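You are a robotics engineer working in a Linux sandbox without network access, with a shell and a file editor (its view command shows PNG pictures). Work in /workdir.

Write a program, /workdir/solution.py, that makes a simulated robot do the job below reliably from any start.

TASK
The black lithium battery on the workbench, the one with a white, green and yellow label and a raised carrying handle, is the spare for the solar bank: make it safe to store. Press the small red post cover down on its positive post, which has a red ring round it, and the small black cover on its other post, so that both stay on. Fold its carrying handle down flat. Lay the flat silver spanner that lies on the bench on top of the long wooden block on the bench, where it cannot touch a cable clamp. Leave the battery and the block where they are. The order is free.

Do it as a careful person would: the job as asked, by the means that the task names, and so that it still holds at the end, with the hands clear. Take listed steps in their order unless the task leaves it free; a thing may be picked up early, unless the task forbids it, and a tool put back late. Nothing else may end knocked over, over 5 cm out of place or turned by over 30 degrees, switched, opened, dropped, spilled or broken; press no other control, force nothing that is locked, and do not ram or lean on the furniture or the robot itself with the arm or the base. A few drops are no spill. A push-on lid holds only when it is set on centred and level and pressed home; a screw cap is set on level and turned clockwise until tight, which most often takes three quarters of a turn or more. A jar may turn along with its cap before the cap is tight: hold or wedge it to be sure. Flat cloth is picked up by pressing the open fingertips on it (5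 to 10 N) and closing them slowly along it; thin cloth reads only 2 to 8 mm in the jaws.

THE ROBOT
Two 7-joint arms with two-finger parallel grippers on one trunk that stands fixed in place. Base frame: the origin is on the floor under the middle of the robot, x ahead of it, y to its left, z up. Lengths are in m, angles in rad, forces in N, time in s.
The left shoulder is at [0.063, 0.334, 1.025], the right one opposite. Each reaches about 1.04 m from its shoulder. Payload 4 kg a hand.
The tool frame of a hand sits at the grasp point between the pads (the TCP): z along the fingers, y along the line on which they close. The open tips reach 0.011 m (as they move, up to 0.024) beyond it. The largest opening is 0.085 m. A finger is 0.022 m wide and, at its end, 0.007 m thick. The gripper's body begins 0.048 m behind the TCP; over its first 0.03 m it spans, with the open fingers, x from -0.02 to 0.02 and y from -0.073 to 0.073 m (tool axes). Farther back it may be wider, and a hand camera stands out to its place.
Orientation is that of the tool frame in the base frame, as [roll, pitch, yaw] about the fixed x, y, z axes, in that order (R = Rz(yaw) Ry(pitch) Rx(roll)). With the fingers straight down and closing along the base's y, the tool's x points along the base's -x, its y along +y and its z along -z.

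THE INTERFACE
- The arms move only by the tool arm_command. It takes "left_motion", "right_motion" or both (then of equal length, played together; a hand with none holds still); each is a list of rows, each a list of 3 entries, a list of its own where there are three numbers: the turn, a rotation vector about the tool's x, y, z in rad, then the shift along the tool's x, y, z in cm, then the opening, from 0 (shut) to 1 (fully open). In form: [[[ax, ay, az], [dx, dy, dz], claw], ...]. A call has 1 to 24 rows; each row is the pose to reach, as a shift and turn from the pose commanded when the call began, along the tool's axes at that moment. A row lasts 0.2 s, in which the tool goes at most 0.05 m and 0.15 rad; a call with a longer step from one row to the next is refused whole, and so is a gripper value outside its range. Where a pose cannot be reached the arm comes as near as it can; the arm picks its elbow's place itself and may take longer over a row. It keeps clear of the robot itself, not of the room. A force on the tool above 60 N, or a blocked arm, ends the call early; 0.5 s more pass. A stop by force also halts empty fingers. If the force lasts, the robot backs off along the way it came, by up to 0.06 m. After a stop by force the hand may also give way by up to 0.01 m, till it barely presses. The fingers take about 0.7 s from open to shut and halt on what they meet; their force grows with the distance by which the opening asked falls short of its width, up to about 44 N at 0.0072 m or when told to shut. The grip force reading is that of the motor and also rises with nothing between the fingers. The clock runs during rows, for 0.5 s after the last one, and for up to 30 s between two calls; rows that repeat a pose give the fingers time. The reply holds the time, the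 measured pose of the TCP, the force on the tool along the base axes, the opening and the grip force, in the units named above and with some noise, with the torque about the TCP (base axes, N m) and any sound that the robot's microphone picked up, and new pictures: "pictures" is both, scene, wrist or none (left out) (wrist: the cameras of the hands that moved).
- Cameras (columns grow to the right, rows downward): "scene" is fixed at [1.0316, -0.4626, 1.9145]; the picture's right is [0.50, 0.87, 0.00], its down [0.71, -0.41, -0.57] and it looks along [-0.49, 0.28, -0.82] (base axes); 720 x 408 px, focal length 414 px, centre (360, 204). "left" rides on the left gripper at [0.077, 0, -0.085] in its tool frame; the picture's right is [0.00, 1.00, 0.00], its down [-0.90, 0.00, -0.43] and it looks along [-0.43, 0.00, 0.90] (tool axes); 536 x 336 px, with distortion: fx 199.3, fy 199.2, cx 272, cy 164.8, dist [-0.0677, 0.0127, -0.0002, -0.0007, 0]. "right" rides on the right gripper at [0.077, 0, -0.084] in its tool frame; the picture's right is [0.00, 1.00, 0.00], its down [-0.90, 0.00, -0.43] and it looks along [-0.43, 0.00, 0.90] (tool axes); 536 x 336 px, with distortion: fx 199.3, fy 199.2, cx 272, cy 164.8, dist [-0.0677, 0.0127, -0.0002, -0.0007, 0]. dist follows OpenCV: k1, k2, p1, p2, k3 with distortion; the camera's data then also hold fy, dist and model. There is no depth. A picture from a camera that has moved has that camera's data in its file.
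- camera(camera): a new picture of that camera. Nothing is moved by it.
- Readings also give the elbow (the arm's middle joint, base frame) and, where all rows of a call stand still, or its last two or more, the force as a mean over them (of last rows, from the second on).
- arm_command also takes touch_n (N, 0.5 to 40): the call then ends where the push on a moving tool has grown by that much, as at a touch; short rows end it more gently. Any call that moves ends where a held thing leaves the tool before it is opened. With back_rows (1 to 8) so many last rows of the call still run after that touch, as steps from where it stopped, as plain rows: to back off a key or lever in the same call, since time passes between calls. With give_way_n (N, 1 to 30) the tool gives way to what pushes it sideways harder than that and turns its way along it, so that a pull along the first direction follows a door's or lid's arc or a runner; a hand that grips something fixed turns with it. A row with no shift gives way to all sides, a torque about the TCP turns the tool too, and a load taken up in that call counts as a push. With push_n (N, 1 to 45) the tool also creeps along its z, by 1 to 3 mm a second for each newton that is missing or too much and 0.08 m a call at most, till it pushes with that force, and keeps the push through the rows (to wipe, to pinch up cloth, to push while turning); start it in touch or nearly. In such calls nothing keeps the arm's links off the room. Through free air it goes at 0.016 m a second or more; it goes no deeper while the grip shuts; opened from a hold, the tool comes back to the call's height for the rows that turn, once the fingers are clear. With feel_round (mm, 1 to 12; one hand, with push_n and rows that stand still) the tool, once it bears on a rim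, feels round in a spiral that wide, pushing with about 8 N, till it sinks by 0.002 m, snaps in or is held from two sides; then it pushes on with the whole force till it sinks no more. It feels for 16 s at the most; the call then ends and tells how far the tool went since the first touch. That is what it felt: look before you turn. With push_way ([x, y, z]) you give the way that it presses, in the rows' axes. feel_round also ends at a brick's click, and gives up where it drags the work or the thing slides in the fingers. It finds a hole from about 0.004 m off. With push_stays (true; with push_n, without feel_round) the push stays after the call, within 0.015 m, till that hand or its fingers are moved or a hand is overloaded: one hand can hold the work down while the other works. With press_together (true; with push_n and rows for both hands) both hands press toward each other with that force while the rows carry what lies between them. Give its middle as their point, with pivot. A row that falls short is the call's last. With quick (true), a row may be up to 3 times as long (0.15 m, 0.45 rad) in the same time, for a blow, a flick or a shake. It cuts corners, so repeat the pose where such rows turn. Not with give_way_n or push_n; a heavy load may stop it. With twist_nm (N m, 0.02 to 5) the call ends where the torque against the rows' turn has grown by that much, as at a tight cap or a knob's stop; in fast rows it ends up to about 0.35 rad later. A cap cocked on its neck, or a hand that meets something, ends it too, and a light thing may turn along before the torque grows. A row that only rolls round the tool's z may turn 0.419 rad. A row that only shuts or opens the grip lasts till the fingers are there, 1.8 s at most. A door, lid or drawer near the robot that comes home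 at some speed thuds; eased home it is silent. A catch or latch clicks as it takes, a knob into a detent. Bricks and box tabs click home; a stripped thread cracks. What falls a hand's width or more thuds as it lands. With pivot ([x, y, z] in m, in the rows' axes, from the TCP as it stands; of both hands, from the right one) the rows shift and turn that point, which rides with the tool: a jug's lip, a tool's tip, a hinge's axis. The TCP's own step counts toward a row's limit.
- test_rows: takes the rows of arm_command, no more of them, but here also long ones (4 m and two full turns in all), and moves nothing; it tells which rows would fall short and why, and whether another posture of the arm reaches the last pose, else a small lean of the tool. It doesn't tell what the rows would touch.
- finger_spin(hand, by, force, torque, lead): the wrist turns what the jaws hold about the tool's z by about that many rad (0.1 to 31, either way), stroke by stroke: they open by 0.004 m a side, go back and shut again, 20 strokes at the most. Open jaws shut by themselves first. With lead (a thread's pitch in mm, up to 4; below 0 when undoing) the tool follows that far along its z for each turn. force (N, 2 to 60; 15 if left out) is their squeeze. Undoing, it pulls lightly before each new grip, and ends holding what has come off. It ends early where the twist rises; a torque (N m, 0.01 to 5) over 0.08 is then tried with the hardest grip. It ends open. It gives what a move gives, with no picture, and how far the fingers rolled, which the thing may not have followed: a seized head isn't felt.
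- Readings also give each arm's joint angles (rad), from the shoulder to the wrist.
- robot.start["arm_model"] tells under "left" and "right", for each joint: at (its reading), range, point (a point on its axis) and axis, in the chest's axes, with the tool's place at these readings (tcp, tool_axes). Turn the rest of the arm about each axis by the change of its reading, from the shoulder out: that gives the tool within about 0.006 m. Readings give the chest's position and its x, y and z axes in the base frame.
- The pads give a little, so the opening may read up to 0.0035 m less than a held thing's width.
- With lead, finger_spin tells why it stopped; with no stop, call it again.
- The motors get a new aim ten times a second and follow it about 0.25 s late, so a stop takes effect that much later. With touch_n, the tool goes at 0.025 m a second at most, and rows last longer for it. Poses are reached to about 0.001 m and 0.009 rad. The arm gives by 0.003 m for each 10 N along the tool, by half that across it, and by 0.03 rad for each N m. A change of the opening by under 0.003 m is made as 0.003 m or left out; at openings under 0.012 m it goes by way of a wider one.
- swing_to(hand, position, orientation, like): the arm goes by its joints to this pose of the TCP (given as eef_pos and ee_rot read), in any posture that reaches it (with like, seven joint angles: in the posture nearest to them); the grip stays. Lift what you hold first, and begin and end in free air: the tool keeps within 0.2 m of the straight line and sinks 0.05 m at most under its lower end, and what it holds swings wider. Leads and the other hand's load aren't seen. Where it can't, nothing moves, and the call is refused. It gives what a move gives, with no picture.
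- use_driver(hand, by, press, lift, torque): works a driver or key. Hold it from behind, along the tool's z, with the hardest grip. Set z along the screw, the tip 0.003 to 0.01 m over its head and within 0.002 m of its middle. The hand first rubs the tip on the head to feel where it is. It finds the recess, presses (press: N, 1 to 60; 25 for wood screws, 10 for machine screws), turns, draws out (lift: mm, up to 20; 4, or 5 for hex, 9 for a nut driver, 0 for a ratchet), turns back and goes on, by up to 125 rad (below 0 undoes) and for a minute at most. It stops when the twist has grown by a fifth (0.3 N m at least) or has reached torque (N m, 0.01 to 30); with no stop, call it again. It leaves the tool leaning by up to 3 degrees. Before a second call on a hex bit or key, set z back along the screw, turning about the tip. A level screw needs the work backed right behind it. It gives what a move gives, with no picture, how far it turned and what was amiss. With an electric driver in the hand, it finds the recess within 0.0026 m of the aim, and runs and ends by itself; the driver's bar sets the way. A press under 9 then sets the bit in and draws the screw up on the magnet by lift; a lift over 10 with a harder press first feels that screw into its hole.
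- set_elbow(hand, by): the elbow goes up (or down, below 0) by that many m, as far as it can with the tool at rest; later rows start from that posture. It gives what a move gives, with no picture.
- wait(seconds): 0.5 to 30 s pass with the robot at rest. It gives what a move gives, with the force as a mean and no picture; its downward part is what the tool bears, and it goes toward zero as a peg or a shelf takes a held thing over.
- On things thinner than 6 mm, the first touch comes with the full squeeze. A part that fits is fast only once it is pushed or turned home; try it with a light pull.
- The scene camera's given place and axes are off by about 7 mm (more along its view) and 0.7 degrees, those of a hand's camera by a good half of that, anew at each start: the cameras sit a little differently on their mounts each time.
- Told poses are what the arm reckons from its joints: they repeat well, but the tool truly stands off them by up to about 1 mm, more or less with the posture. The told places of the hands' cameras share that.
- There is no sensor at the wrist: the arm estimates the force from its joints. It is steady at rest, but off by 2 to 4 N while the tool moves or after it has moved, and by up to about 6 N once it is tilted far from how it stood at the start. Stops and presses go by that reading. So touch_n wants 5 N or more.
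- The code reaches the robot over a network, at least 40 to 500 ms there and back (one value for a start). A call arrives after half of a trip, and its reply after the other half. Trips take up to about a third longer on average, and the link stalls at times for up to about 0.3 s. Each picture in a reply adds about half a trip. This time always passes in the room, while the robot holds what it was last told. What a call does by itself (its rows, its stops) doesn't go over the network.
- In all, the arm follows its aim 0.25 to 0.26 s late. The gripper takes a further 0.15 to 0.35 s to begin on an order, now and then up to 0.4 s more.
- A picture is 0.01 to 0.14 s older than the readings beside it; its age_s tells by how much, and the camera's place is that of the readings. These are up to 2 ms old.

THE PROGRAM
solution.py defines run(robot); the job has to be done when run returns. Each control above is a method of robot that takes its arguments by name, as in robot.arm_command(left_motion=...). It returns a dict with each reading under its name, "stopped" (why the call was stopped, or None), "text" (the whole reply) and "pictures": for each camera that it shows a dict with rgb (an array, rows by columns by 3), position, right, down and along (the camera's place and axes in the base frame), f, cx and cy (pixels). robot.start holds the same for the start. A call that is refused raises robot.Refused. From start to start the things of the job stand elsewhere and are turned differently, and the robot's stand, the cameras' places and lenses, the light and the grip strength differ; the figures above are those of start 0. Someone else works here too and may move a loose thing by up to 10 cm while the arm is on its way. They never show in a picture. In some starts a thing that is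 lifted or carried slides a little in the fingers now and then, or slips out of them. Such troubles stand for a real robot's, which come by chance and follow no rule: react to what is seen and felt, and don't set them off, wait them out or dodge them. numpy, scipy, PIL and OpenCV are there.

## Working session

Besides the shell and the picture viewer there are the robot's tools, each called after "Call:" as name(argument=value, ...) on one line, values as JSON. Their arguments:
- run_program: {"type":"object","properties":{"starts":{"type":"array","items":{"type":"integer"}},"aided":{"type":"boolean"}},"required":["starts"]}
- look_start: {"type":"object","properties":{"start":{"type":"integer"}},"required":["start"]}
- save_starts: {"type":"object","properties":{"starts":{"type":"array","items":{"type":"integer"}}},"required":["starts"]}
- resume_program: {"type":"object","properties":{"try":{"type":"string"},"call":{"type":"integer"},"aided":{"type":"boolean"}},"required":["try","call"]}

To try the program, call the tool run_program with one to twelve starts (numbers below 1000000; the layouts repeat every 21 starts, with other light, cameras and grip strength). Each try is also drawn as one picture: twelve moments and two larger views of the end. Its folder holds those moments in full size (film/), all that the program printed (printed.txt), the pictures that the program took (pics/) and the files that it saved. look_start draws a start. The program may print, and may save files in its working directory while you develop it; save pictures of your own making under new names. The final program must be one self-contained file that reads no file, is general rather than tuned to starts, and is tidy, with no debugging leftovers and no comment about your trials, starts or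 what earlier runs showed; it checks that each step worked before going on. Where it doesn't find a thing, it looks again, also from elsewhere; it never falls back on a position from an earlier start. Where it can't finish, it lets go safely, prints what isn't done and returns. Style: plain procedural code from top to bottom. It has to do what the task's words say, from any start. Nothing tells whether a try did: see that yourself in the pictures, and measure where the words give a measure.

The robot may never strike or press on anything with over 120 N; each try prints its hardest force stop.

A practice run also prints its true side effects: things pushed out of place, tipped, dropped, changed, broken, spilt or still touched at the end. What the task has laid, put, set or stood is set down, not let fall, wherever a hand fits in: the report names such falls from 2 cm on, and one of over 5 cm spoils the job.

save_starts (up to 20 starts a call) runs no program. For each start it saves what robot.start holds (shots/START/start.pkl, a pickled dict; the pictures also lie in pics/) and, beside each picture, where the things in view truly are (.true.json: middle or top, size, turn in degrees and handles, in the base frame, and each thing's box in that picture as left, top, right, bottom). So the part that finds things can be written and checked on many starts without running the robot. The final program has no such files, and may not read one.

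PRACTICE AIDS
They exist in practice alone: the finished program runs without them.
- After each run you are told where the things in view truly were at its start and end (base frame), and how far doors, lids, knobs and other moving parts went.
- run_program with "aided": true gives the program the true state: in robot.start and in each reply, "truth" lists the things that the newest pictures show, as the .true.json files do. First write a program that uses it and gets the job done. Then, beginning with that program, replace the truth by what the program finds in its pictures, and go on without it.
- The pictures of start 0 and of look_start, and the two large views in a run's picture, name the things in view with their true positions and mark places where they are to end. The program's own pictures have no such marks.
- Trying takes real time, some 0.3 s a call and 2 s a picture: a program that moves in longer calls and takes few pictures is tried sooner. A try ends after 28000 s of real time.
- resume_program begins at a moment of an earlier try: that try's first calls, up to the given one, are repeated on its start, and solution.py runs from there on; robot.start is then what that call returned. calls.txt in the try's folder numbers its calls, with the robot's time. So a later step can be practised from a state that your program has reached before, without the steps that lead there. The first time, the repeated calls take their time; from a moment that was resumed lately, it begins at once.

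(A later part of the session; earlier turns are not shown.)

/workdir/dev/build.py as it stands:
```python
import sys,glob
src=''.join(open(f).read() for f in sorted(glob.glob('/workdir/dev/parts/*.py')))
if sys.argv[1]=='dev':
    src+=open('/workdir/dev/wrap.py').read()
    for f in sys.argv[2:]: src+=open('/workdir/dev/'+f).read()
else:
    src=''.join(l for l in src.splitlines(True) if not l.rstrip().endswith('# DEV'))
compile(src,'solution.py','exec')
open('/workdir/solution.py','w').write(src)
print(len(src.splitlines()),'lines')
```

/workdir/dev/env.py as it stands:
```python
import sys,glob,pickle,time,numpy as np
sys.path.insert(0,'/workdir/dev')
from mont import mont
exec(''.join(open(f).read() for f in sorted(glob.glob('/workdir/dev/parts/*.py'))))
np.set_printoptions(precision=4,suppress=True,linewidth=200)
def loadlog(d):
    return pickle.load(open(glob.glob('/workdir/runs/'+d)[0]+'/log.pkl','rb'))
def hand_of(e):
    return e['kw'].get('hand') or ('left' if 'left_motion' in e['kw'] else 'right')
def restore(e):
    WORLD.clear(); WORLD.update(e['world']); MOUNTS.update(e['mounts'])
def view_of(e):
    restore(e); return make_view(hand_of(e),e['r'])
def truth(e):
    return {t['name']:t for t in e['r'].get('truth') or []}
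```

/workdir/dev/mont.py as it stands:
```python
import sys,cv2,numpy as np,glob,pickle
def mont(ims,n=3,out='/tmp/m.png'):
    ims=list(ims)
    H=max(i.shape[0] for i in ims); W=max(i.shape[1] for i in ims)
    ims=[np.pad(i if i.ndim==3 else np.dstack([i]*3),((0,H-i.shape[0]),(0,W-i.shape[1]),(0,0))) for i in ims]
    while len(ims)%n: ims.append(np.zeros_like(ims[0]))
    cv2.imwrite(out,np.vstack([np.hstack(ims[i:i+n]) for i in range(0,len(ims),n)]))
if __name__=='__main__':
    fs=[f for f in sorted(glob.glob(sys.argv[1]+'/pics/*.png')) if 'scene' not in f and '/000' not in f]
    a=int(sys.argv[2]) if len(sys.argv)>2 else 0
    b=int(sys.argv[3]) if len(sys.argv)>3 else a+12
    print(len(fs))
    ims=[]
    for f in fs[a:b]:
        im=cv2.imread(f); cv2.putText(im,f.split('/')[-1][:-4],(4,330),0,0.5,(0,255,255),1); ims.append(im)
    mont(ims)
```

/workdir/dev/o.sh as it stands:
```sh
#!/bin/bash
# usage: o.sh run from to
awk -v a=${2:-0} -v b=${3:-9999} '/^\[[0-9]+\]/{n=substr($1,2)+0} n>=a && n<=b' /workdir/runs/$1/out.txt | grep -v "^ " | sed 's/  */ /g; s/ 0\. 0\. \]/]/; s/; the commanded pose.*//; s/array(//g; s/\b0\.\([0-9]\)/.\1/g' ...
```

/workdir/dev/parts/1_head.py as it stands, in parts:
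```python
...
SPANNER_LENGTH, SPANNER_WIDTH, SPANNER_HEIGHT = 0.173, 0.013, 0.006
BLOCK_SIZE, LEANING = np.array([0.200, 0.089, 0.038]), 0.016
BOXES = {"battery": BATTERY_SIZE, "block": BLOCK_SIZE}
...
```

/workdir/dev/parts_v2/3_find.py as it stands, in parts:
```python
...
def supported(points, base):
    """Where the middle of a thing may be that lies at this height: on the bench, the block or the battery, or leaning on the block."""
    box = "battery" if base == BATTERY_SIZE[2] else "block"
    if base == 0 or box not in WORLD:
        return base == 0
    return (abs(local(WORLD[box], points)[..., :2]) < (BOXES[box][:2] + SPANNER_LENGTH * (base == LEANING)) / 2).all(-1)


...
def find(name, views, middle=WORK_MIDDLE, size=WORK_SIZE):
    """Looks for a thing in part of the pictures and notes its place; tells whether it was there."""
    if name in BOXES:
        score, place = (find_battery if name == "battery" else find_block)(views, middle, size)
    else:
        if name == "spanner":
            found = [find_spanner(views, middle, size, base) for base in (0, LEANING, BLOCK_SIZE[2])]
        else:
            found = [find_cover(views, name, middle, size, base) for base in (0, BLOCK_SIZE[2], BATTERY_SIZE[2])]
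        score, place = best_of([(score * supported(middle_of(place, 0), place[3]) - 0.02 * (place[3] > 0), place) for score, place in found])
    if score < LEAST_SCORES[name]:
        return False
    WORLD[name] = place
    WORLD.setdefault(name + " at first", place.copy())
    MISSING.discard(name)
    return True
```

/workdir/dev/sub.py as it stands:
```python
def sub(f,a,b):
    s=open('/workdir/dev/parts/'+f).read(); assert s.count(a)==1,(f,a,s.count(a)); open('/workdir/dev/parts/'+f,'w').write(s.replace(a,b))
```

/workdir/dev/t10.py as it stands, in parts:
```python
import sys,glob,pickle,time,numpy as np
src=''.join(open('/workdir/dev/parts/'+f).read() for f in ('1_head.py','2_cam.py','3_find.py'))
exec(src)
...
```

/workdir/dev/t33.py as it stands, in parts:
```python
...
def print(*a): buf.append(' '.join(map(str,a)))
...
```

```bash
cd /workdir && bash dev/o.sh 018_start53 0 400 | grep -n -A22 "leaning" | head -60; bash dev/o.sh 018_start53 0 400 | grep -B12 "leaning"; bash dev/o.sh 018_start44 0 400 | grep -v "spanner \.\|blk\|cover" | tail -60
```

```text
112:[265] leaning False in block frame [ .028 -.077 .038] turn -.01 [([.62, -.389, .85], 18)]
113-[273] spanner 0 [ .6208 -.3945 3.3113] [.64 .68 .65 .63 .63 .61]
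114-[273] spanner .016 [ .6176 -.391 3.2707] [.76 .75 .76 .76 .36 .35]
115-[273] spanner .038 [ .6193 -.387 3.2613] [.74 .79 .74 .79 .24 .3 ]
116-[301] spanner 0 [.8384 .2104 1.6493] [.7 .7 .62 .64 .64 .68]
117-[301] spanner .016 [ .6181 -.3905 3.2786] [.74 .75 .41 .4 .39 .38]
118-[301] spanner .038 [ .6196 -.3869 3.2575] [.7 .73 .36 .35 .31 .2 ]
119-[329] spanner 0 [ .696 -.7946 1.5765] [.7 .67 .66 .67 .67 .64]
120-[329] spanner .016 [ .6292 -.3894 3.3063] [.69 .7 .4 .39 .43 .43]
121-[329] spanner .038 [ .6231 -.3852 3.2925] [.62 .66 .39 .38 .39 .37]
122-[329] result False
[187] spanner .038 [ .5404 -.3992 4.4984] [.85 .95 .62 .95 .85 .95]
[193] grip [-.0007 -0. .0219]
[197] set down True True [-.0001 -.0012 -.0033]
[209] spanner 0 [ .6208 -.3943 3.3121] [.64 .68 .64 .62 .64 .62]
[209] spanner .016 [ .6174 -.3909 3.2731] [.76 .77 .76 .77 .35 .33]
[209] spanner .038 [ .6191 -.3869 3.2619] [.74 .79 .79 .74 .23 .3 ]
[237] spanner 0 [.8385 .2098 1.6513] [.7 .7 .65 .69 .67 .67]
[237] spanner .016 [ .6179 -.3905 3.2791] [.74 .75 .42 .42 .36 .36]
[237] spanner .038 [ .6197 -.3865 3.2626] [.7 .73 .36 .35 .31 .2 ]
[265] spanner 0 [ .6971 -.8169 4.7315] [.67 .68 .67 .67 .67 .65]
[265] spanner .016 [ .6293 -.3898 3.3063] [.7 .71 .41 .41 .44 .44]
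[265] spanner .038 [ .6233 -.3855 3.2926] [.62 .66 .4 .38 .4 .38]
[265] leaning False in block frame [ .028 -.077 .038] turn -.01 [([.62, -.389, .85], 18)]
[27] bench .8211
[27] battery [.5596 .1499 3.1426] .77 .41
[27] battery [.4667 .1912 5.9008] .43 .09
[27] battery [.4612 .1573 .3355] .43 .09
[27] block [ .6219 -.3318 1.6341] [.73 .49 .35]
[27] spanner 0 [ .4806 -.1213 4.7654] [.81 .87 .73 .72 .68 .67]
[27] plan -.50 ['right', [ .48, -.12, .84, -1.52, 0. ]), [ .54, -.34, .84, -1.51, 0. ])]
[32] spanner 0 [ .481 -.1199 4.7644] [.84 .92 .84 .92 .84 .92]
[34] spanner 0 [ .481 -.1198 4.7648] [.84 .91 .84 .91 .84 .91]
[36] touch True .8201 [ .0002 -.0001 -.0011]
[38] grip [ 0. -0. .0218]
[43] set down True True [ .0012 .0007 -.0009]
[55] spanner 0 [ .5421 -.337 4.7797] [.84 .92 .67 .65 .53 .52]
[55] plan -.42 ['right', [ .54, -.34, .85, 0. , .15]), [ .56, -.34, .85, 0. , .15])]
[69] spanner 0 [ .5629 -.3362 4.7074] [.83 .92 .66 .64 .52 .51]
[69] flush True in block frame [-.001 .059 0. ] turn -.07 [([.563, -.337, .823], 0)]
[69] plan -1.99 ['right', [ .56, -.34, .84, 1.57, 0. ]), [ .62, -.33, .88, -1.51, 0. ])]
[73] spanner 0 [ .563 -.3371 4.7076] [.82 .92 .58 .59 .82 .92]
[75] spanner 0 [ .563 -.3373 4.7068] [.82 .92 .51 .51 .56 .52]
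[80] touch True .8577 [-.0002 .0005 .0365]
[80] plan -1.21 ['right', [ .56, -.34, .85, 0. , 0. ]), [ .53, -.32, .85, 0. , 0. ])]
[85] dragged [-.037 .015 0. ] [-.0347 .0143 -.0022]
[96] spanner 0 [ .5281 -.3221 4.7105] [.84 .93 .66 .64 .53 .53]
[96] plan -1.48 ['right', [ .53, -.32, .84, 1.57, 0. ]), [ .62, -.33, .88, -1.51, 0. ])]
[100] spanner 0 [ .5285 -.323 4.7101] [.83 .93 .59 .59 .83 .93]
[102] spanner 0 [ .5284 -.3232 4.7103] [.83 .93 .83 .93 .83 .93]
[104] touch True .8201 [-.0003 -.0002 -.0011]
[106] grip [-.0001 0. .0218]
[111] set down True True [-.0003 -.0005 -.0002]
[123] spanner 0 [ .7388 -.3052 1.5172] [.64 .63 .61 .56 .55 .55]
[131] block [ .6294 -.3315 1.6306] [.81 .52 .57]
[131] ends .038 [[-.081, .007], [.08, .008]]
[131] result True
[131] plan -1.44 ['right', [ .62, -.33, .88, -1.51, 0. ]), [ .55, -.31, .88, .36, 0. ])]
[135] spanner 0 [ .6206 -.3091 1.6327] [.8 .68 .67 .64 .8 .75]
[137] spanner 0 [ .6206 -.3072 1.6332] [.71 .77 .67 .64 .78 .77]
[143] grip [-.0004 0. .0216]
[147] set down True True [ .0006 .0004 -.0006]
[159] spanner 0 [ .5425 -.2999 3.529 ] [.66 .72 .63 .65 .66 .64]
[159] leaning True in block frame [.039 .082 .016] turn -1.20 [([.544, -.298, .848], 17)]
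[159] plan -.72 ['right', [ .54, -.3 , .86, .43, 0. ]), [ .63, -.33, .88, -1.51, 0. ])]
[163] spanner 0 [ .5411 -.2995 3.5594] [.84 .87 .51 .55 .84 .87]
[163] plan -.70 ['right', [ .54, -.3 , .84, .42, .15]), [ .63, -.33, .88, -1.51, .15])]
[166] spanner 0 [ .5445 -.2975 3.563 ] [.85 .87 .52 .55 .85 .87]
[168] spanner 0 [ .5457 -.2968 .4227] [.83 .83 .52 .55 .83 .83]
[170] touch True .8198 [ .0003 -.0003 .0002]
[172] grip [-.0002 -0. .0233]
[177] set down True True [ .0007 -.0004 .005]
[189] spanner 0 [ .7385 -.3048 1.5228] [.66 .64 .63 .59 .56 .55]
[197] block [ .6303 -.3314 1.6267] [.86 .69 .57]
[197] ends .038 [[-.081, .001], [.08, .001]]
[197] result True
```

```bash
cd /workdir/dev && python3 - <<'EOF'
from sub import sub
sub('1_head.py','BLOCK_SIZE, LEANING = np.array([0.200, 0.089, 0.038]), 0.016','BLOCK_SIZE, LEANING_HEIGHTS = np.array([0.200, 0.089, 0.038]), (0.016, 0.027)')
sub('3_find.py','(base == LEANING)','(base in LEANING_HEIGHTS)')
sub('3_find.py','for base in (0, LEANING, BLOCK_SIZE[2])]','for base in (0, *LEANING_HEIGHTS, BLOCK_SIZE[2])]')
EOF
grep -n LEANING parts/* *.py; cd .. && python3 dev/build.py dev
```

```text
parts/1_head.py:21:BLOCK_SIZE, LEANING_HEIGHTS = np.array([0.200, 0.089, 0.038]), (0.016, 0.027)
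parts/3_find.py:42:    return (abs(local(WORLD[box], points)[..., :2]) < (BOXES[box][:2] + SPANNER_LENGTH * (base in LEANING_HEIGHTS)) / 2).all(-1)
parts/3_find.py:317:            found = [find_spanner(views, middle, size, base) for base in (0, *LEANING_HEIGHTS, BLOCK_SIZE[2])]
1246 lines
```

Call:
run_program(starts=[59,60,61,62,63,64,65,66,67,68,69,70])

```text
start 59: the program ran to its end; ended at 316 s after 147 calls; force stops 0; side effects: none; picture: runs/019_start59/film.png
truly, at the start (base frame, m): lithium battery middle [0.429, 0.347, 0.917], turned -11.0 degrees; handle of battery zero four two one middle [0.417, 0.349, 1.056], turned to 90.0 degrees (shut 0.0, open 92.0); spanner middle [0.385, 0.028, 0.823], turned -96.0 degrees; long wood block middle [0.57, -0.294, 0.839], turned -15.0 degrees; gauge button of battery zero four two one middle [0.485, 0.373, 1.012], slid to -0.0 (shut 0.0, open 0.002); red post cover middle [0.49, 0.13, 0.832], turned -90.0 degrees
truly, at the end (base frame, m): lithium battery middle [0.429, 0.347, 0.917], turned -11.0 degrees; handle of battery zero four two one middle [0.378, 0.357, 1.016], turned to -0.0 degrees (shut 0.0, open 92.0); spanner middle [0.569, -0.292, 0.861], turned 164.0 degrees; long wood block middle [0.57, -0.294, 0.839], turned -15.0 degrees; black post cover middle [0.459, 0.21, 1.008], turned -150.0 degrees; gauge button of battery zero four two one middle [0.485, 0.373, 1.012], slid to -0.0 (shut 0.0, open 0.002); red post cover middle [0.509, 0.463, 1.008], turned -160.0 degrees
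truly, parts that move: handle of battery zero four two one turns from 0 (shut) to 92 (open) degrees: 90 at the start, -0 to 90 on the way, -0 at the end; gauge button of battery zero four two one slides from 0 (shut) to 2 (open) mm: -0 at the start, -0 to -0 on the way, -0 at the end; wing nut of the left red link clamp turns from 0 (shut) to 180 (open) degrees: 0 at the start, 0 to 0 on the way, 0 at the end; wing nut of the left black link clamp turns from 0 (shut) to 180 (open) degrees: 0 at the start, 0 to 0 on the way, 0 at the end; multimeter dial turns from -50 (shut) to 50 (open) degrees: 0 at the start, 0 to 0 on the way, 0 at the end; wing nut of the black inverter clamp turns from 0 (shut) to 180 (open) degrees: 0 at the start, 0 to 0 on the way, 0 at the end; wing nut of the right red link clamp turns from 0 (shut) to 180 (open) degrees: -0 at the start, -0 to -0 on the way, -0 at the end; wing nut of the right black link clamp turns from 0 (shut) to 180 (open) degrees: -0 at the start, -0 to -0 on the way, -0 at the end
Done.
calls 147 slips 0

start 60: the program ran to its end; ended at 436 s after 215 calls; force stops 0; side effects: none; picture: runs/019_start60/film.png
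truly, at the start (base frame, m): lithium battery middle [0.591, 0.165, 0.917], turned 159.0 degrees; handle of battery zero four two one middle [0.602, 0.16, 1.056], turned to 90.0 degrees (shut 0.0, open 92.0); spanner middle [0.668, -0.197, 0.823], turned -174.0 degrees; long wood block middle [0.562, -0.364, 0.839], turned -136.0 degrees; gauge button of battery zero four two one middle [0.532, 0.149, 1.012], slid to -0.0 (shut 0.0, open 0.002)
truly, at the end (base frame, m): lithium battery middle [0.591, 0.165, 0.917], turned 159.0 degrees; handle of battery zero four two one middle [0.64, 0.146, 1.016], turned to -0.0 degrees (shut 0.0, open 92.0); spanner middle [0.563, -0.362, 0.861], turned -137.0 degrees; long wood block middle [0.562, -0.364, 0.839], turned -136.0 degrees; red post cover middle [0.493, 0.064, 1.008], turned -71.0 degrees; gauge button of battery zero four two one middle [0.532, 0.149, 1.012], slid to -0.0 (shut 0.0, open 0.002); black post cover middle [0.584, 0.305, 1.008], turned -109.0 degrees
truly, parts that move: handle of battery zero four two one turns from 0 (shut) to 92 (open) degrees: 90 at the start, -0 to 90 on the way, -0 at the end; gauge button of battery zero four two one slides from 0 (shut) to 2 (open) mm: -0 at the start, -0 to -0 on the way, -0 at the end; wing nut of the left red link clamp turns from 0 (shut) to 180 (open) degrees: 0 at the start, 0 to 0 on the way, 0 at the end; multimeter dial turns from -50 (shut) to 50 (open) degrees: 0 at the start, 0 to 0 on the way, 0 at the end; wing nut of the left black link clamp turns from 0 (shut) to 180 (open) degrees: 0 at the start, 0 to 0 on the way, 0 at the end; wing nut of the black inverter clamp turns from 0 (shut) to 180 (open) degrees: 0 at the start, 0 to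 0 on the way, 0 at the end; wing nut of the right red link clamp turns from 0 (shut) to 180 (open) degrees: -0 at the start, -0 to -0 on the way, -0 at the end; wing nut of the right black link clamp turns from 0 (shut) to 180 (open) degrees: -0 at the start, -0 to -0 on the way, -0 at the end
Not done: the red cover is not on its post.
calls 215 slips 0

start 61: the program ran to its end; ended at 312 s after 147 calls; force stops 0; side effects: none; picture: runs/019_start61/film.png
truly, at the start (base frame, m): lithium battery middle [0.49, 0.192, 0.917], turned -163.0 degrees; handle of battery zero four two one middle [0.502, 0.195, 1.056], turned to 90.0 degrees (shut 0.0, open 92.0); spanner middle [0.542, -0.262, 0.823], turned 158.0 degrees; long wood block middle [0.506, -0.533, 0.839], turned -143.0 degrees; gauge button of battery zero four two one middle [0.453, 0.143, 1.012], slid to -0.0 (shut 0.0, open 0.002)
truly, at the end (base frame, m): lithium battery middle [0.49, 0.192, 0.917], turned -163.0 degrees; handle of battery zero four two one middle [0.54, 0.207, 1.016], turned to -0.0 degrees (shut 0.0, open 92.0); spanner middle [0.506, -0.531, 0.861], turned -143.0 degrees; long wood block middle [0.506, -0.533, 0.839], turned -143.0 degrees; gauge button of battery zero four two one middle [0.453, 0.143, 1.012], slid to -0.0 (shut 0.0, open 0.002); black post cover middle [0.399, 0.299, 1.008], turned -140.0 degrees; red post cover middle [0.474, 0.052, 1.008], turned -71.0 degrees
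truly, parts that move: handle of battery zero four two one turns from 0 (shut) to 92 (open) degrees: 90 at the start, -0 to 90 on the way, -0 at the end; gauge button of battery zero four two one slides from 0 (shut) to 2 (open) mm: -0 at the start, -0 to -0 on the way, -0 at the end; multimeter dial turns from -50 (shut) to 50 (open) degrees: 0 at the start, 0 to 0 on the way, 0 at the end; wing nut of the left red link clamp turns from 0 (shut) to 180 (open) degrees: 0 at the start, 0 to 0 on the way, 0 at the end; wing nut of the left black link clamp turns from 0 (shut) to 180 (open) degrees: 0 at the start, 0 to 0 on the way, 0 at the end; wing nut of the black inverter clamp turns from 0 (shut) to 180 (open) degrees: 0 at the start, 0 to 0 on the way, 0 at the end; wing nut of the right red link clamp turns from 0 (shut) to 180 (open) degrees: -0 at the start, -0 to -0 on the way, -0 at the end; wing nut of the right black link clamp turns from 0 (shut) to 180 (open) degrees: -0 at the start, -0 to -0 on the way, -0 at the end
Done.
calls 147 slips 0

start 62: the program ran to its end; ended at 310 s after 148 calls; force stops 0; side effects: none; picture: runs/019_start62/film.png
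truly, at the start (base frame, m): lithium battery middle [0.56, 0.1, 0.917], turned 180.0 degrees; handle of battery zero four two one middle [0.572, 0.1, 1.056], turned to 90.0 degrees (shut 0.0, open 92.0); spanner middle [0.565, -0.242, 0.823], turned 9.0 degrees; long wood block middle [0.506, -0.428, 0.839], turned 179.0 degrees; gauge button of battery zero four two one middle [0.51, 0.064, 1.012], slid to -0.0 (shut 0.0, open 0.002)
truly, at the end (base frame, m): lithium battery middle [0.56, 0.1, 0.917], turned 180.0 degrees; handle of battery zero four two one middle [0.612, 0.1, 1.016], turned to -0.0 degrees (shut 0.0, open 92.0); spanner middle [0.507, -0.427, 0.861], turned -1.0 degrees; long wood block middle [0.506, -0.428, 0.839], turned 179.0 degrees; black post cover middle [0.504, 0.229, 1.008], turned -123.0 degrees; red post cover middle [0.504, -0.029, 1.008], turned -81.0 degrees; gauge button of battery zero four two one middle [0.51, 0.064, 1.012], slid to -0.0 (shut 0.0, open 0.002)
truly, parts that move: handle of battery zero four two one turns from 0 (shut) to 92 (open) degrees: 90 at the start, -0 to 90 on the way, -0 at the end; gauge button of battery zero four two one slides from 0 (shut) to 2 (open) mm: -0 at the start, -0 to -0 on the way, -0 at the end; wing nut of the left red link clamp turns from 0 (shut) to 180 (open) degrees: 0 at the start, 0 to 0 on the way, 0 at the end; multimeter dial turns from -50 (shut) to 50 (open) degrees: 0 at the start, 0 to 0 on the way, 0 at the end; wing nut of the left black link clamp turns from 0 (shut) to 180 (open) degrees: 0 at the start, 0 to 0 on the way, 0 at the end; wing nut of the black inverter clamp turns from 0 (shut) to 180 (open) degrees: 0 at the start, 0 to 0 on the way, 0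 at the end; wing nut of the right red link clamp turns from 0 (shut) to 180 (open) degrees: -0 at the start, -0 to -0 on the way, -0 at the end; right bench drawer slides from 0 (shut) to 360 (open) mm: 0 at the start, 0 to 0 on the way, 0 at the end
Done.
calls 148 slips 0

start 63: the program ran to its end; ended at 563 s after 279 calls; force stops 0; side effects: none; picture: runs/019_start63/film.png
truly, at the start (base frame, m): lithium battery middle [0.575, 0.011, 0.917], turned 4.0 degrees; handle of battery zero four two one middle [0.563, 0.01, 1.056], turned to 90.0 degrees (shut 0.0, open 92.0); spanner middle [0.567, -0.303, 0.823], turned 174.0 degrees; long wood block middle [0.571, -0.58, 0.839], turned 96.0 degrees
truly, at the end (base frame, m): lithium battery middle [0.575, 0.011, 0.917], turned 4.0 degrees; handle of battery zero four two one middle [0.523, 0.007, 1.016], turned to -0.0 degrees (shut 0.0, open 92.0); spanner middle [0.57, -0.579, 0.861], turned 96.0 degrees; long wood block middle [0.571, -0.58, 0.839], turned 96.0 degrees; red post cover middle [0.621, 0.144, 1.008], turned -100.0 degrees; black post cover middle [0.641, -0.113, 1.008], turned -130.0 degrees
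truly, parts that move: handle of battery zero four two one turns from 0 (shut) to 92 (open) degrees: 90 at the start, -0 to 90 on the way, -0 at the end; wing nut of the left red link clamp turns from 0 (shut) to 180 (open) degrees: 0 at the start, 0 to 0 on the way, 0 at the end; multimeter dial turns from -50 (shut) to 50 (open) degrees: 0 at the start, 0 to 0 on the way, 0 at the end; wing nut of the left black link clamp turns from 0 (shut) to 180 (open) degrees: 0 at the start, 0 to 0 on the way, 0 at the end; gauge button of battery zero four two one slides from 0 (shut) to 2 (open) mm: -0 at the start, -0 to -0 on the way, -0 at the end; wing nut of the black inverter clamp turns from 0 (shut) to 180 (open) degrees: 0 at the start, 0 to 0 on the way, 0 at the end; wing nut of the right red link clamp turns from 0 (shut) to 180 (open) degrees: -0 at the start, -0 to -0 on the way, -0 at the end; right bench drawer slides from 0 (shut) to 360 (open) mm: 0 at the start, 0 to 0 on the way, 0 at the end
Not done: the black cover is not on its post; the red cover is not on its post.
calls 279 slips 0

start 64: the program ran to its end; ended at 1926 s after 880 calls; force stops 0; side effects: none; picture: runs/019_start64/film.png
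truly, at the start (base frame, m): lithium battery middle [0.592, 0.209, 0.917], turned 178.0 degrees; handle of battery zero four two one middle [0.604, 0.208, 1.056], turned to 90.0 degrees (shut 0.0, open 92.0); spanner middle [0.588, -0.203, 0.823], turned 6.0 degrees; long wood block middle [0.573, -0.419, 0.839], turned 7.0 degrees; gauge button of battery zero four two one middle [0.541, 0.175, 1.012], slid to -0.0 (shut 0.0, open 0.002)
truly, at the end (base frame, m): lithium battery middle [0.592, 0.209, 0.917], turned 178.0 degrees; handle of battery zero four two one middle [0.644, 0.207, 1.016], turned to -0.0 degrees (shut 0.0, open 92.0); spanner middle [0.575, -0.418, 0.861], turned 8.0 degrees; long wood block middle [0.573, -0.419, 0.839], turned 7.0 degrees; gauge button of battery zero four two one middle [0.541, 0.175, 1.012], slid to -0.0 (shut 0.0, open 0.002); red post cover middle [0.531, 0.082, 1.008], turned -70.0 degrees; black post cover middle [0.541, 0.34, 1.008], turned 120.0 degrees
truly, parts that move: handle of battery zero four two one turns from 0 (shut) to 92 (open) degrees: 90 at the start, -0 to 90 on the way, -0 at the end; gauge button of battery zero four two one slides from 0 (shut) to 2 (open) mm: -0 at the start, -0 to -0 on the way, -0 at the end; wing nut of the left red link clamp turns from 0 (shut) to 180 (open) degrees: 0 at the start, 0 to 0 on the way, 0 at the end; multimeter dial turns from -50 (shut) to 50 (open) degrees: 0 at the start, 0 to 0 on the way, 0 at the end; wing nut of the left black link clamp turns from 0 (shut) to 180 (open) degrees: 0 at the start, 0 to 0 on the way, 0 at the end; wing nut of the black inverter clamp turns from 0 (shut) to 180 (open) degrees: 0 at the start, 0 to 0 on the way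, 0 at the end; wing nut of the right red link clamp turns from 0 (shut) to 180 (open) degrees: -0 at the start, -0 to -0 on the way, -0 at the end; right bench drawer slides from 0 (shut) to 360 (open) mm: 0 at the start, 0 to 0 on the way, 0 at the end
Not done: the red cover is not on its post.
calls 880 slips 1

start 65: the program ran to its end; ended at 402 s after 193 calls; force stops 0; side effects: none; picture: runs/019_start65/film.png
truly, at the start (base frame, m): lithium battery middle [0.56, 0.15, 0.917], turned 180.0 degrees; handle of battery zero four two one middle [0.572, 0.15, 1.056], turned to 90.0 degrees (shut 0.0, open 92.0); spanner middle [0.481, -0.121, 0.823], turned -87.0 degrees; long wood block middle [0.624, -0.332, 0.839], turned -87.0 degrees; gauge button of battery zero four two one middle [0.51, 0.114, 1.012], slid to -0.0 (shut 0.0, open 0.002)
truly, at the end (base frame, m): lithium battery middle [0.56, 0.15, 0.917], turned 180.0 degrees; handle of battery zero four two one middle [0.612, 0.15, 1.016], turned to -0.0 degrees (shut 0.0, open 92.0); spanner middle [0.622, -0.333, 0.861], turned -87.0 degrees; long wood block middle [0.624, -0.332, 0.839], turned -87.0 degrees; red post cover middle [0.504, 0.021, 1.008], turned -71.0 degrees; gauge button of battery zero four two one middle [0.51, 0.114, 1.012], slid to -0.0 (shut 0.0, open 0.002); black post cover middle [0.504, 0.279, 1.008], turned -122.0 degrees
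truly, parts that move: handle of battery zero four two one turns from 0 (shut) to 92 (open) degrees: 90 at the start, -0 to 90 on the way, -0 at the end; gauge button of battery zero four two one slides from 0 (shut) to 2 (open) mm: -0 at the start, -0 to -0 on the way, -0 at the end; wing nut of the left red link clamp turns from 0 (shut) to 180 (open) degrees: 0 at the start, 0 to 0 on the way, 0 at the end; multimeter dial turns from -50 (shut) to 50 (open) degrees: 0 at the start, 0 to 0 on the way, 0 at the end; wing nut of the left black link clamp turns from 0 (shut) to 180 (open) degrees: 0 at the start, 0 to 0 on the way, 0 at the end; wing nut of the black inverter clamp turns from 0 (shut) to 180 (open) degrees: 0 at the start, 0 to 0 on the way, 0 at the end; wing nut of the right red link clamp turns from 0 (shut) to 180 (open) degrees: -0 at the start, -0 to -0 on the way, -0 at the end; right bench drawer slides from 0 (shut) to 360 (open) mm: 0 at the start, 0 to 0 on the way, 0 at the end
Done.
calls 193 slips 2

start 66: the program ran to its end; ended at 478 s after 259 calls; force stops 0; side effects: none; picture: runs/019_start66/film.png
truly, at the start (base frame, m): lithium battery middle [0.56, 0.15, 0.917], turned 180.0 degrees; handle of battery zero four two one middle [0.572, 0.15, 1.056], turned to 90.0 degrees (shut 0.0, open 92.0); spanner middle [0.475, -0.198, 0.823], turned 97.0 degrees; long wood block middle [0.575, -0.482, 0.839], turned 117.0 degrees; gauge button of battery zero four two one middle [0.51, 0.114, 1.012], slid to -0.0 (shut 0.0, open 0.002)
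truly, at the end (base frame, m): lithium battery middle [0.56, 0.15, 0.917], turned 180.0 degrees; handle of battery zero four two one middle [0.612, 0.15, 1.016], turned to -0.0 degrees (shut 0.0, open 92.0); spanner middle [0.577, -0.484, 0.861], turned -63.0 degrees; long wood block middle [0.575, -0.482, 0.839], turned 117.0 degrees; gauge button of battery zero four two one middle [0.51, 0.114, 1.012], slid to -0.0 (shut 0.0, open 0.002); black post cover middle [0.504, 0.279, 1.008], turned 119.0 degrees; red post cover middle [0.504, 0.021, 1.008], turned -71.0 degrees
truly, parts that move: handle of battery zero four two one turns from 0 (shut) to 92 (open) degrees: 90 at the start, -0 to 90 on the way, -0 at the end; gauge button of battery zero four two one slides from 0 (shut) to 2 (open) mm: -0 at the start, -0 to -0 on the way, -0 at the end; wing nut of the left red link clamp turns from 0 (shut) to 180 (open) degrees: 0 at the start, 0 to 0 on the way, 0 at the end; multimeter dial turns from -50 (shut) to 50 (open) degrees: 0 at the start, 0 to 0 on the way, 0 at the end; wing nut of the left black link clamp turns from 0 (shut) to 180 (open) degrees: 0 at the start, 0 to 0 on the way, 0 at the end; wing nut of the black inverter clamp turns from 0 (shut) to 180 (open) degrees: 0 at the start, 0 to 0 on the way, 0 at the end; wing nut of the right red link clamp turns from 0 (shut) to 180 (open) degrees: -0 at the start, -0 to -0 on the way, -0 at the end; right bench drawer slides from 0 (shut) to 360 (open) mm: 0 at the start, 0 to 0 on the way, 0 at the end
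Done.
calls 259 slips 2

start 67: the program ran to its end; ended at 427 s after 194 calls; force stops 0; side effects: none; picture: runs/019_start67/film.png
truly, at the start (base frame, m): lithium battery middle [0.56, 0.15, 0.917], turned 180.0 degrees; handle of battery zero four two one middle [0.572, 0.15, 1.056], turned to 90.0 degrees (shut 0.0, open 92.0); spanner middle [0.524, -0.14, 0.823], turned -75.0 degrees; long wood block middle [0.589, -0.529, 0.839], turned 104.0 degrees; gauge button of battery zero four two one middle [0.51, 0.114, 1.012], slid to -0.0 (shut 0.0, open 0.002)
truly, at the end (base frame, m): lithium battery middle [0.56, 0.15, 0.917], turned 180.0 degrees; handle of battery zero four two one middle [0.612, 0.15, 1.016], turned to -0.0 degrees (shut 0.0, open 92.0); spanner middle [0.587, -0.528, 0.861], turned 104.0 degrees; long wood block middle [0.589, -0.529, 0.839], turned 104.0 degrees; gauge button of battery zero four two one middle [0.51, 0.114, 1.012], slid to -0.0 (shut 0.0, open 0.002); red post cover middle [0.504, 0.021, 1.008], turned -72.0 degrees; black post cover middle [0.504, 0.279, 1.008], turned -111.0 degrees
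truly, parts that move: handle of battery zero four two one turns from 0 (shut) to 92 (open) degrees: 90 at the start, -0 to 90 on the way, -0 at the end; gauge button of battery zero four two one slides from 0 (shut) to 2 (open) mm: -0 at the start, -0 to -0 on the way, -0 at the end; wing nut of the left red link clamp turns from 0 (shut) to 180 (open) degrees: 0 at the start, 0 to 0 on the way, 0 at the end; multimeter dial turns from -50 (shut) to 50 (open) degrees: 0 at the start, 0 to 0 on the way, 0 at the end; wing nut of the left black link clamp turns from 0 (shut) to 180 (open) degrees: 0 at the start, 0 to 0 on the way, 0 at the end; wing nut of the black inverter clamp turns from 0 (shut) to 180 (open) degrees: 0 at the start, 0 to 0 on the way, 0 at the end; wing nut of the right red link clamp turns from 0 (shut) to 180 (open) degrees: -0 at the start, -0 to -0 on the way, -0 at the end; wing nut of the right black link clamp turns from 0 (shut) to 180 (open) degrees: -0 at the start, -0 to -0 on the way, -0 at the end
Done.
calls 194 slips 1

start 68: the program ran to its end; ended at 526 s after 266 calls; force stops 0; side effects: none; picture: runs/019_start68/film.png
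truly, at the start (base frame, m): lithium battery middle [0.61, 0.15, 0.917], turned 180.0 degrees; handle of battery zero four two one middle [0.622, 0.15, 1.056], turned to 90.0 degrees (shut 0.0, open 92.0); spanner middle [0.553, -0.19, 0.823], turned 161.0 degrees; long wood block middle [0.632, -0.538, 0.839], turned -44.0 degrees; gauge button of battery zero four two one middle [0.56, 0.114, 1.012], slid to -0.0 (shut 0.0, open 0.002)
truly, at the end (base frame, m): lithium battery middle [0.61, 0.15, 0.917], turned 180.0 degrees; handle of battery zero four two one middle [0.662, 0.15, 1.016], turned to -0.0 degrees (shut 0.0, open 92.0); spanner middle [0.631, -0.536, 0.861], turned 136.0 degrees; long wood block middle [0.632, -0.538, 0.839], turned -44.0 degrees; gauge button of battery zero four two one middle [0.56, 0.114, 1.012], slid to -0.0 (shut 0.0, open 0.002); red post cover middle [0.554, 0.021, 1.008], turned -69.0 degrees; black post cover middle [0.554, 0.279, 1.008], turned -112.0 degrees
truly, parts that move: handle of battery zero four two one turns from 0 (shut) to 92 (open) degrees: 90 at the start, -0 to 90 on the way, -0 at the end; gauge button of battery zero four two one slides from 0 (shut) to 2 (open) mm: -0 at the start, -0 to -0 on the way, -0 at the end; wing nut of the left red link clamp turns from 0 (shut) to 180 (open) degrees: 0 at the start, 0 to 0 on the way, 0 at the end; multimeter dial turns from -50 (shut) to 50 (open) degrees: 0 at the start, 0 to 0 on the way, 0 at the end; wing nut of the left black link clamp turns from 0 (shut) to 180 (open) degrees: 0 at the start, 0 to 0 on the way, 0 at the end; wing nut of the black inverter clamp turns from 0 (shut) to 180 (open) degrees: 0 at the start, 0 to 0 on the way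, 0 at the end; wing nut of the right red link clamp turns from 0 (shut) to 180 (open) degrees: -0 at the start, -0 to -0 on the way, -0 at the end; right bench drawer slides from 0 (shut) to 360 (open) mm: 0 at the start, 0 to 0 on the way, 0 at the end
Done.
calls 266 slips 0

start 69: the program ran to its end; ended at 379 s after 172 calls; force stops 0; side effects: none; picture: runs/019_start69/film.png
truly, at the start (base frame, m): lithium battery middle [0.57, 0.022, 0.917], turned 174.0 degrees; handle of battery zero four two one middle [0.582, 0.021, 1.056], turned to 90.0 degrees (shut 0.0, open 92.0); spanner middle [0.573, -0.319, 0.823], turned -4.0 degrees; long wood block middle [0.613, -0.619, 0.839], turned 10.0 degrees; gauge button of battery zero four two one middle [0.517, -0.009, 1.012], slid to -0.0 (shut 0.0, open 0.002)
truly, at the end (base frame, m): lithium battery middle [0.57, 0.022, 0.917], turned 174.0 degrees; handle of battery zero four two one middle [0.622, 0.017, 1.016], turned to -0.0 degrees (shut 0.0, open 92.0); spanner middle [0.613, -0.617, 0.861], turned 10.0 degrees; long wood block middle [0.613, -0.619, 0.839], turned 10.0 degrees; black post cover middle [0.527, 0.156, 1.008], turned -110.0 degrees; gauge button of battery zero four two one middle [0.517, -0.009, 1.012], slid to -0.0 (shut 0.0, open 0.002); red post cover middle [0.502, -0.101, 1.008], turned -20.0 degrees
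truly, parts that move: handle of battery zero four two one turns from 0 (shut) to 92 (open) degrees: 90 at the start, -0 to 90 on the way, -0 at the end; gauge button of battery zero four two one slides from 0 (shut) to 2 (open) mm: -0 at the start, -0 to -0 on the way, -0 at the end; wing nut of the left red link clamp turns from 0 (shut) to 180 (open) degrees: 0 at the start, 0 to 0 on the way, 0 at the end; multimeter dial turns from -50 (shut) to 50 (open) degrees: 0 at the start, 0 to 0 on the way, 0 at the end; wing nut of the left black link clamp turns from 0 (shut) to 180 (open) degrees: 0 at the start, 0 to 0 on the way, 0 at the end; wing nut of the black inverter clamp turns from 0 (shut) to 180 (open) degrees: 0 at the start, 0 to 0 on the way, 0 at the end; wing nut of the right red link clamp turns from 0 (shut) to 180 (open) degrees: -0 at the start, -0 to -0 on the way, -0 at the end; right bench drawer slides from 0 (shut) to 360 (open) mm: 0 at the start, 0 to 0 on the way, 0 at the end
Done.
calls 172 slips 0

start 70: the program ran to its end; ended at 296 s after 147 calls; force stops 0; side effects: none; picture: runs/019_start70/film.png
truly, at the start (base frame, m): lithium battery middle [0.478, 0.1, 0.917], turned 178.0 degrees; handle of battery zero four two one middle [0.49, 0.099, 1.056], turned to 90.0 degrees (shut 0.0, open 92.0); spanner middle [0.438, -0.331, 0.823], turned 84.0 degrees; long wood block middle [0.465, -0.548, 0.839], turned 50.0 degrees; gauge button of battery zero four two one middle [0.427, 0.066, 1.012], slid to -0.0 (shut 0.0, open 0.002)
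truly, at the end (base frame, m): lithium battery middle [0.478, 0.1, 0.917], turned 178.0 degrees; handle of battery zero four two one middle [0.53, 0.098, 1.016], turned to -0.0 degrees (shut 0.0, open 92.0); spanner middle [0.464, -0.546, 0.861], turned 50.0 degrees; long wood block middle [0.465, -0.548, 0.839], turned 50.0 degrees; gauge button of battery zero four two one middle [0.427, 0.066, 1.012], slid to -0.0 (shut 0.0, open 0.002); black post cover middle [0.427, 0.231, 1.008], turned -161.0 degrees; red post cover middle [0.418, -0.027, 1.008], turned -61.0 degrees
truly, parts that move: handle of battery zero four two one turns from 0 (shut) to 92 (open) degrees: 90 at the start, -0 to 90 on the way, -0 at the end; gauge button of battery zero four two one slides from 0 (shut) to 2 (open) mm: -0 at the start, -0 to -0 on the way, -0 at the end; multimeter dial turns from -50 (shut) to 50 (open) degrees: 0 at the start, 0 to 0 on the way, 0 at the end; wing nut of the left red link clamp turns from 0 (shut) to 180 (open) degrees: 0 at the start, 0 to 0 on the way, 0 at the end; wing nut of the left black link clamp turns from 0 (shut) to 180 (open) degrees: 0 at the start, 0 to 0 on the way, 0 at the end; wing nut of the black inverter clamp turns from 0 (shut) to 180 (open) degrees: 0 at the start, 0 to 0 on the way, 0 at the end; wing nut of the right red link clamp turns from 0 (shut) to 180 (open) degrees: -0 at the start, -0 to -0 on the way, -0 at the end; wing nut of the right black link clamp turns from 0 (shut) to 180 (open) degrees: -0 at the start, -0 to -0 on the way, -0 at the end
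Done.
calls 147 slips 0
```

```bash
cd /workdir && python3 dev/sumr.py '019_*'
```

```text
59: Pg down-1 e2 P h0.1 Pg t1 <snap> top-1.1 P c74g t17 f1 <snap> top-0.7 e2 Done.(147)
60: Pg down-2 e2 P h-0.9 Pg t18 f1 <snap> top-0.6 Pg t1 <snap> top-0.6 e2 Not done: the red cover is not on its post.(215)
61: Pg down-2 e2 P h-0.2 Pg t1 <snap> top-0.3 Pg t1 <snap> top-0.3 e2 Done.(147)
62: Pg down1 e1 P h0.1 Pg t17 f8 <snap> top-0.6 Pg t17 f1 <snap> top-0.6 e1 Done.(148)
63: Pg down-0 e1 P h-0.8 Pg t1 <snap> top-1.0 Pg t0 <snap> top-1.3 e1 Not done: the black cover is not on its post; the red cover is not on its post.(279)
64: Pg down2 e1 P h-0.0 Pg SLIP@90 <thud> P Pg down6 Pg t1 <snap> top-0.3 Pg t1 <snap> top-0.8 P c42 P c45 P c48 P c45 P c45 P c48 P c45 P c48 P c49 e1 Not done: the red cover is not on its post.(880)
65: Pg SLIP@40 Pg SLIP@62 Pg down-0 e1 P B35 h0.5 Pg t17 f1 <snap> top-0.7 Pg t1 <snap> top-0.3 e1 Done.(193)
66: Pg SLIP@41 Pg down0 e1 Pg down1 e2 P h0.8 Pg SLIP@149 <thud> P Pg down5 Pg t1 <snap> top-0.3 Pg t1 <snap> top-0.1 e2 Done.(259)
67: P Pg SLIP@63 Pg down-0 e1 P h-0.1 Pg t1 <snap> top-0.4 Pg t20 f4 <snap> top-0.4 e1 Done.(194)
68: Pg down0 e1 P h0.2 Pg t10 f1 <snap> top-0.3 Pg t18 f0 <snap> top-0.7 P c40 P c72g <pop> t32 f16 <snap> top-0.0 e1 Done.(266)
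69: P Pg down-0 e2 P B35 h0.8 Pg t1 <snap> top-0.2 Pg t17 f1 <snap> top-0.7 e2 Done.(172)
70: Pg down-4 e2 P h-0.2 Pg t1 <snap> top-0.4 Pg t1 <snap> top-0.4 e2 Done.(147)
```

```bash
cd /workdir && cat > /tmp/p.py <<'EOF'
import sys; sys.path.insert(0,'/workdir/dev')
from env import *
for run in sys.argv[1:]:
    L=loadlog(run)['log']
    for i,e in enumerate(L):
        if 'press_home' in e['stack'] and e['kw'].get('touch_n')==33:
            h=hand_of(e); r=e['r']
            print(run,i,h,r['stopped'] and r['stopped'][:90],r[h+'_ft_force'],r[h+'_eef_pos'], len(e['kw'][h+'_motion']), e['aims'][h].round(2), round(r['time_s']-L[i-1]['r']['time_s'],1))
EOF
python3 /tmp/p.py 019_start60 019_start63 019_start64 019_start68 019_start59
```

```text
019_start60 103 left stopped in row 16 (left hand): the force on the tool changed by as much as was asked; the  [-0.3, -1.5, 3.1] [0.5842, 0.3066, 1.0435] 16 [ 0.58  0.31  1.07 -0.    0.  ] 4.0
019_start60 134 right None [-2.4, -2.9, 31.4] [0.4936, 0.0636, 1.0439] 16 [0.49 0.06 1.07 0.7  0.  ] 3.9
019_start63 101 left None [1.6, 3.2, 22.2] [0.6407, -0.1145, 1.0448] 16 [ 0.64 -0.11  1.07 -0.7   0.45] 3.9
019_start63 198 right None [-2.8, -0.9, 23.9] [0.6201, 0.1449, 1.0451] 16 [0.62 0.14 1.07 0.7  0.45] 3.9
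019_start64 189 left stopped in row 16 (left hand): the force on the tool changed by as much as was asked; the  [-0.2, 0.1, 2.1] [0.5396, 0.3403, 1.0438] 16 [ 0.54  0.34  1.07 -0.    0.  ] 4.1
019_start64 218 right None [-2.0, -0.4, 28.8] [0.5361, 0.0875, 1.0449] 16 [0.54 0.09 1.07 0.7  0.15] 4.0
019_start68 101 left stopped in row 16 (left hand): the force on the tool changed by as much as was asked; the  [-1.3, 0.4, 4.7] [0.5525, 0.2807, 1.0439] 16 [ 0.55  0.28  1.07 -0.17  0.  ] 3.7
019_start68 136 right None [-2.5, -4.5, 29.8] [0.5524, 0.0219, 1.0432] 16 [0.55 0.02 1.07 0.7  0.  ] 3.7
019_start68 248 left stopped in row 16 (left hand): the force on the tool changed by as much as was asked; the  [-1.8, 0.4, 3.1] [0.5528, 0.0227, 1.0439] 16 [ 0.55  0.02  1.07 -0.52  0.  ] 4.1
019_start59 100 left stopped in row 16 (left hand): the force on the tool changed by as much as was asked; the  [-2.4, -0.1, 3.9] [0.4594, 0.2103, 1.0444] 16 [ 0.46  0.21  1.07 -0.35  0.  ] 3.6
019_start59 129 left stopped in row 16 (left hand): the force on the tool changed by as much as was asked; the  [-0.2, -0.9, 6.5] [0.5033, 0.4623, 1.0454] 16 [0.5  0.46 1.07 0.35 0.75] 3.9
```

```bash
cd /workdir && grep -n -A16 "^def press_home" dev/parts_v2/5_job.py; python3 - <<'EOF'
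import sys; sys.path.insert(0,'/workdir/dev')
from env import *
for run in ['019_start60','019_start63','019_start64','019_start68','019_start59','019_start62','019_start67']:
    L=loadlog(run)['log']
    for i,e in enumerate(L):
        if 'fit_on_post' in e['stack'] and 'press_home' not in e['stack'] and (e['kw'].get('touch_n') in (5,24) or 'push_n' in e['kw']):
            h=hand_of(e); r=e['r']
            print(run[4:],i,h[0],e['kw'].get('touch_n'),len(e['kw'][h+'_motion']),r['stopped'] and r['stopped'][11:17],r[h+'_ft_force'],r[h+'_eef_pos'][2], 'snap' in r['text'])
EOF
```

```text
182:def press_home(robot, hand, post, fast):
183-    """Presses on top of a cover with the shut fingers, and harder if it is too high or hasn't snapped on yet.
184-    Tells whether they stop at the height of a seated cover."""
185-    yaw, lean = AIMS[hand][3:]
186-    top = np.r_[post[:2], WORLD["felt bench"] + COVER_SEAT + COVER_HEIGHT]
187-    pose = pose_for(top, yaw, lean, (-0.011 * np.sign(lean), 0, tip_reach(0)))
188-    set_claw(robot, hand, 0.0)
189-    move(robot, hand, pose + 0.022 * UP, step=0.01)
190-    for force in (24, 36):
191-        move(robot, hand, pose - 0.02 * UP, step=0.003, touch_n=force)
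192-        excess, fast = measured(hand)[2] - pose[2], fast or snapped()
193-        print("  top %.4f" % excess, READINGS[hand + "_ft_force"])  # DEV
194-        move(robot, hand, pose + 0.022 * UP, step=0.01)
195-        if excess < -0.004 or fast and excess < 0.003:
196-            break
197-    return -0.004 <= excess < 0.003
198-
start60 95 l 5 14 row 7  [0.3, -1.2, -0.7] 1.0409 False
start60 96 l None 4 row 4  [-0.1, -2.1, 2.0] 1.0244 False
start60 97 l 24 6 None [-3.9, -0.8, 16.2] 1.0225 True
start60 127 r 5 14 row 14 [1.3, -0.7, 0.9] 1.0255 False
start60 128 r 24 6 None [1.5, -1.3, 14.7] 1.025 False
start63 94 l 5 14 None [1.2, 1.3, 2.7] 1.0273 False
start63 95 l 24 6 None [1.0, 2.7, 13.7] 1.0269 False
start63 191 r 5 14 None [0.3, 0.2, 4.8] 1.027 False
start63 192 r 24 6 None [0.4, -0.6, 14.8] 1.0266 False
start64 182 l 5 14 row 14 [1.2, -2.0, 1.7] 1.0255 False
start64 183 l 24 6 None [0.4, -1.1, 17.5] 1.0241 True
start64 211 r 5 14 None [0.1, -1.7, 3.7] 1.0259 False
start64 212 r 24 6 None [0.6, -1.8, 16.2] 1.0248 True
start68 93 l 5 14 row 10 [0.0, -1.2, 0.9] 1.0342 False
start68 94 l None 4 row 4  [-2.9, -1.3, 0.5] 1.0247 False
start68 95 l 24 6 None [-8.4, -0.3, 17.0] 1.0233 True
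start68 128 r 5 14 row 7  [-0.8, -0.5, 1.0] 1.0414 False
start68 129 r None 4 row 4  [-0.5, -2.4, -0.3] 1.024 False
start68 130 r 24 6 None [-1.6, -4.2, 12.6] 1.0237 False
start68 240 l 5 17 row 3  [-0.8, 0.0, 1.6] 1.0581 False
start68 241 l None 4 row 4  [0.3, 0.6, 3.4] 1.0425 False
start68 242 l 24 14 row 12 [0.1, 0.5, 2.9] 1.0408 True
start59 93 l 5 14 row 14 [1.5, -0.6, 0.0] 1.0263 False
start59 94 l 24 6 None [0.3, 0.8, 18.2] 1.0247 True
start59 121 l 5 14 row 8  [-0.2, -1.9, 3.3] 1.044 False
start59 122 l None 4 None [-0.4, -2.0, 11.2] 1.0277 False
start59 123 l 24 6 None [-5.3, -1.4, 26.9] 1.0261 True
start62 92 l 5 14 row 7  [-0.9, -0.1, 1.0] 1.0423 False
start62 93 l None 4 row 4  [0.9, -0.6, 1.1] 1.0328 False
start62 94 l 24 9 None [-2.3, 0.0, 16.0] 1.0231 True
start62 124 r 5 14 row 7  [-0.6, -1.0, 2.7] 1.0421 False
start62 125 r None 4 row 4  [0.6, -2.1, 3.1] 1.0258 False
start62 126 r 24 6 None [-1.4, -3.8, 18.6] 1.0245 True
start67 140 l 5 14 row 14 [0.0, -0.9, 1.8] 1.0252 False
start67 141 l 24 6 None [-2.4, -0.1, 19.6] 1.0239 True
start67 169 r 5 14 row 5  [2.0, -1.1, 3.5] 1.0436 False
start67 170 r None 4 row 4  [2.8, -1.6, 0.0] 1.0272 False
start67 171 r 24 7 None [-0.3, -5.2, 17.3] 1.026 True
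```

```bash
cd /workdir && bash dev/o.sh 019_start66 60 125 | grep -v "spanner \.0[12]\|spanner 0 " | head -50
```

```text
[60] grip [-.0005 0. .0219]
[64] set down True True [-.0003 -.0002 .0001]
[76] spanner .038 [ .5978 -.5265 5.17 ] [.86 .94 .86 .94 .44 .34]
[84] blk .51 .81 [ .575 -.482 2.042]
[84] blk .38 .70 [ .781 -.359 1.562]
[84] blk .34 .48 [ .61 -.511 1.486]
[84] block [ .5754 -.4824 2.0417] [.66 .54 .41]
[84] ends .038 [[.031, -.001], [-.13, .001]]
[84] plan -1.42 ['right', [ .6 , -.53, .88, -1.11, 0. ]), [ .58, -.48, .88, -1.1 , 0. ])]
[88] spanner .038 [ .597 -.5248 5.1705] [.86 .94 .86 .94 .86 .94]
[90] spanner .038 [ .5968 -.5246 5.1724] [.86 .94 .86 .94 .86 .94]
[96] grip [-.0001 -0. .0221]
[100] set down True True [.0003 .0008 .0008]
[112] spanner .038 [ .578 -.4841 5.1772] [.86 .95 .61 .95 .86 .95]
[120] blk .68 .82 [ .575 -.482 2.041]
[120] blk .41 .70 [ .78 -.359 1.579]
[120] blk .37 .73 [ .581 -.494 2.043]
[120] block [ .5753 -.4824 2.0406] [.75 .55 .55]
[120] ends .038 [[.078, -.002], [-.083, -.001]]
[120] plan -.24 ['left', [.55, .15, 1.08, 0. , 0. ]), [.62, .15, 1.05, 0. , 0. ])]
```

```bash
cd /workdir && bash dev/o.sh 019_start66 27 65 | grep -v "spanner \.0[123]\|cover\|battery" | head -30
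```

```text
[27] bench .8200
[27] blk .57 .83 [ .575 -.482 2.035]
[27] blk .44 .55 [ .554 -.492 2.013]
[27] blk .41 .50 [ .601 -.469 1.998]
[27] block [ .5752 -.4815 2.0355] [.7 .49 .45]
[27] spanner 0 [ .4754 -.1974 1.6841] [.91 .84 .71 .66 .67 .72]
[27] plan -.36 ['right', [ .48, -.2 , .84, 1.68, 0. ]), [ .58, -.48, .88, -1.11, 0. ])]
[31] spanner 0 [ .4755 -.1989 1.683 ] [.93 .84 .55 .84 .43 .42]
[33] spanner 0 [ .4756 -.1992 1.6832] [.93 .84 .56 .61 .47 .45]
[35] touch True .8199 [ .0007 -.0002 -.0002]
[37] grip [ .0001 -0. .0218]
[41] STOP stopped in row 4 (right hand): the held thing left the tool
[50] spanner 0 [ .5305 -.3401 6.1173] [.83 .93 .54 .53 .47 .51]
[50] plan -1.10 ['right', [ .53, -.34, .84, -.17, 0. ]), [ .58, -.48, .88, -1.11, 0. ])]
[54] spanner 0 [ .5292 -.3399 6.1155] [.82 .92 .82 .92 .82 .92]
[56] spanner 0 [ .5295 -.3393 6.1179] [.73 .78 .68 .71 .55 .78]
[58] touch True .8198 [ .0003 .0003 -.0003]
[60] grip [-.0005 0. .0219]
[64] set down True True [-.0003 -.0002 .0001]
```

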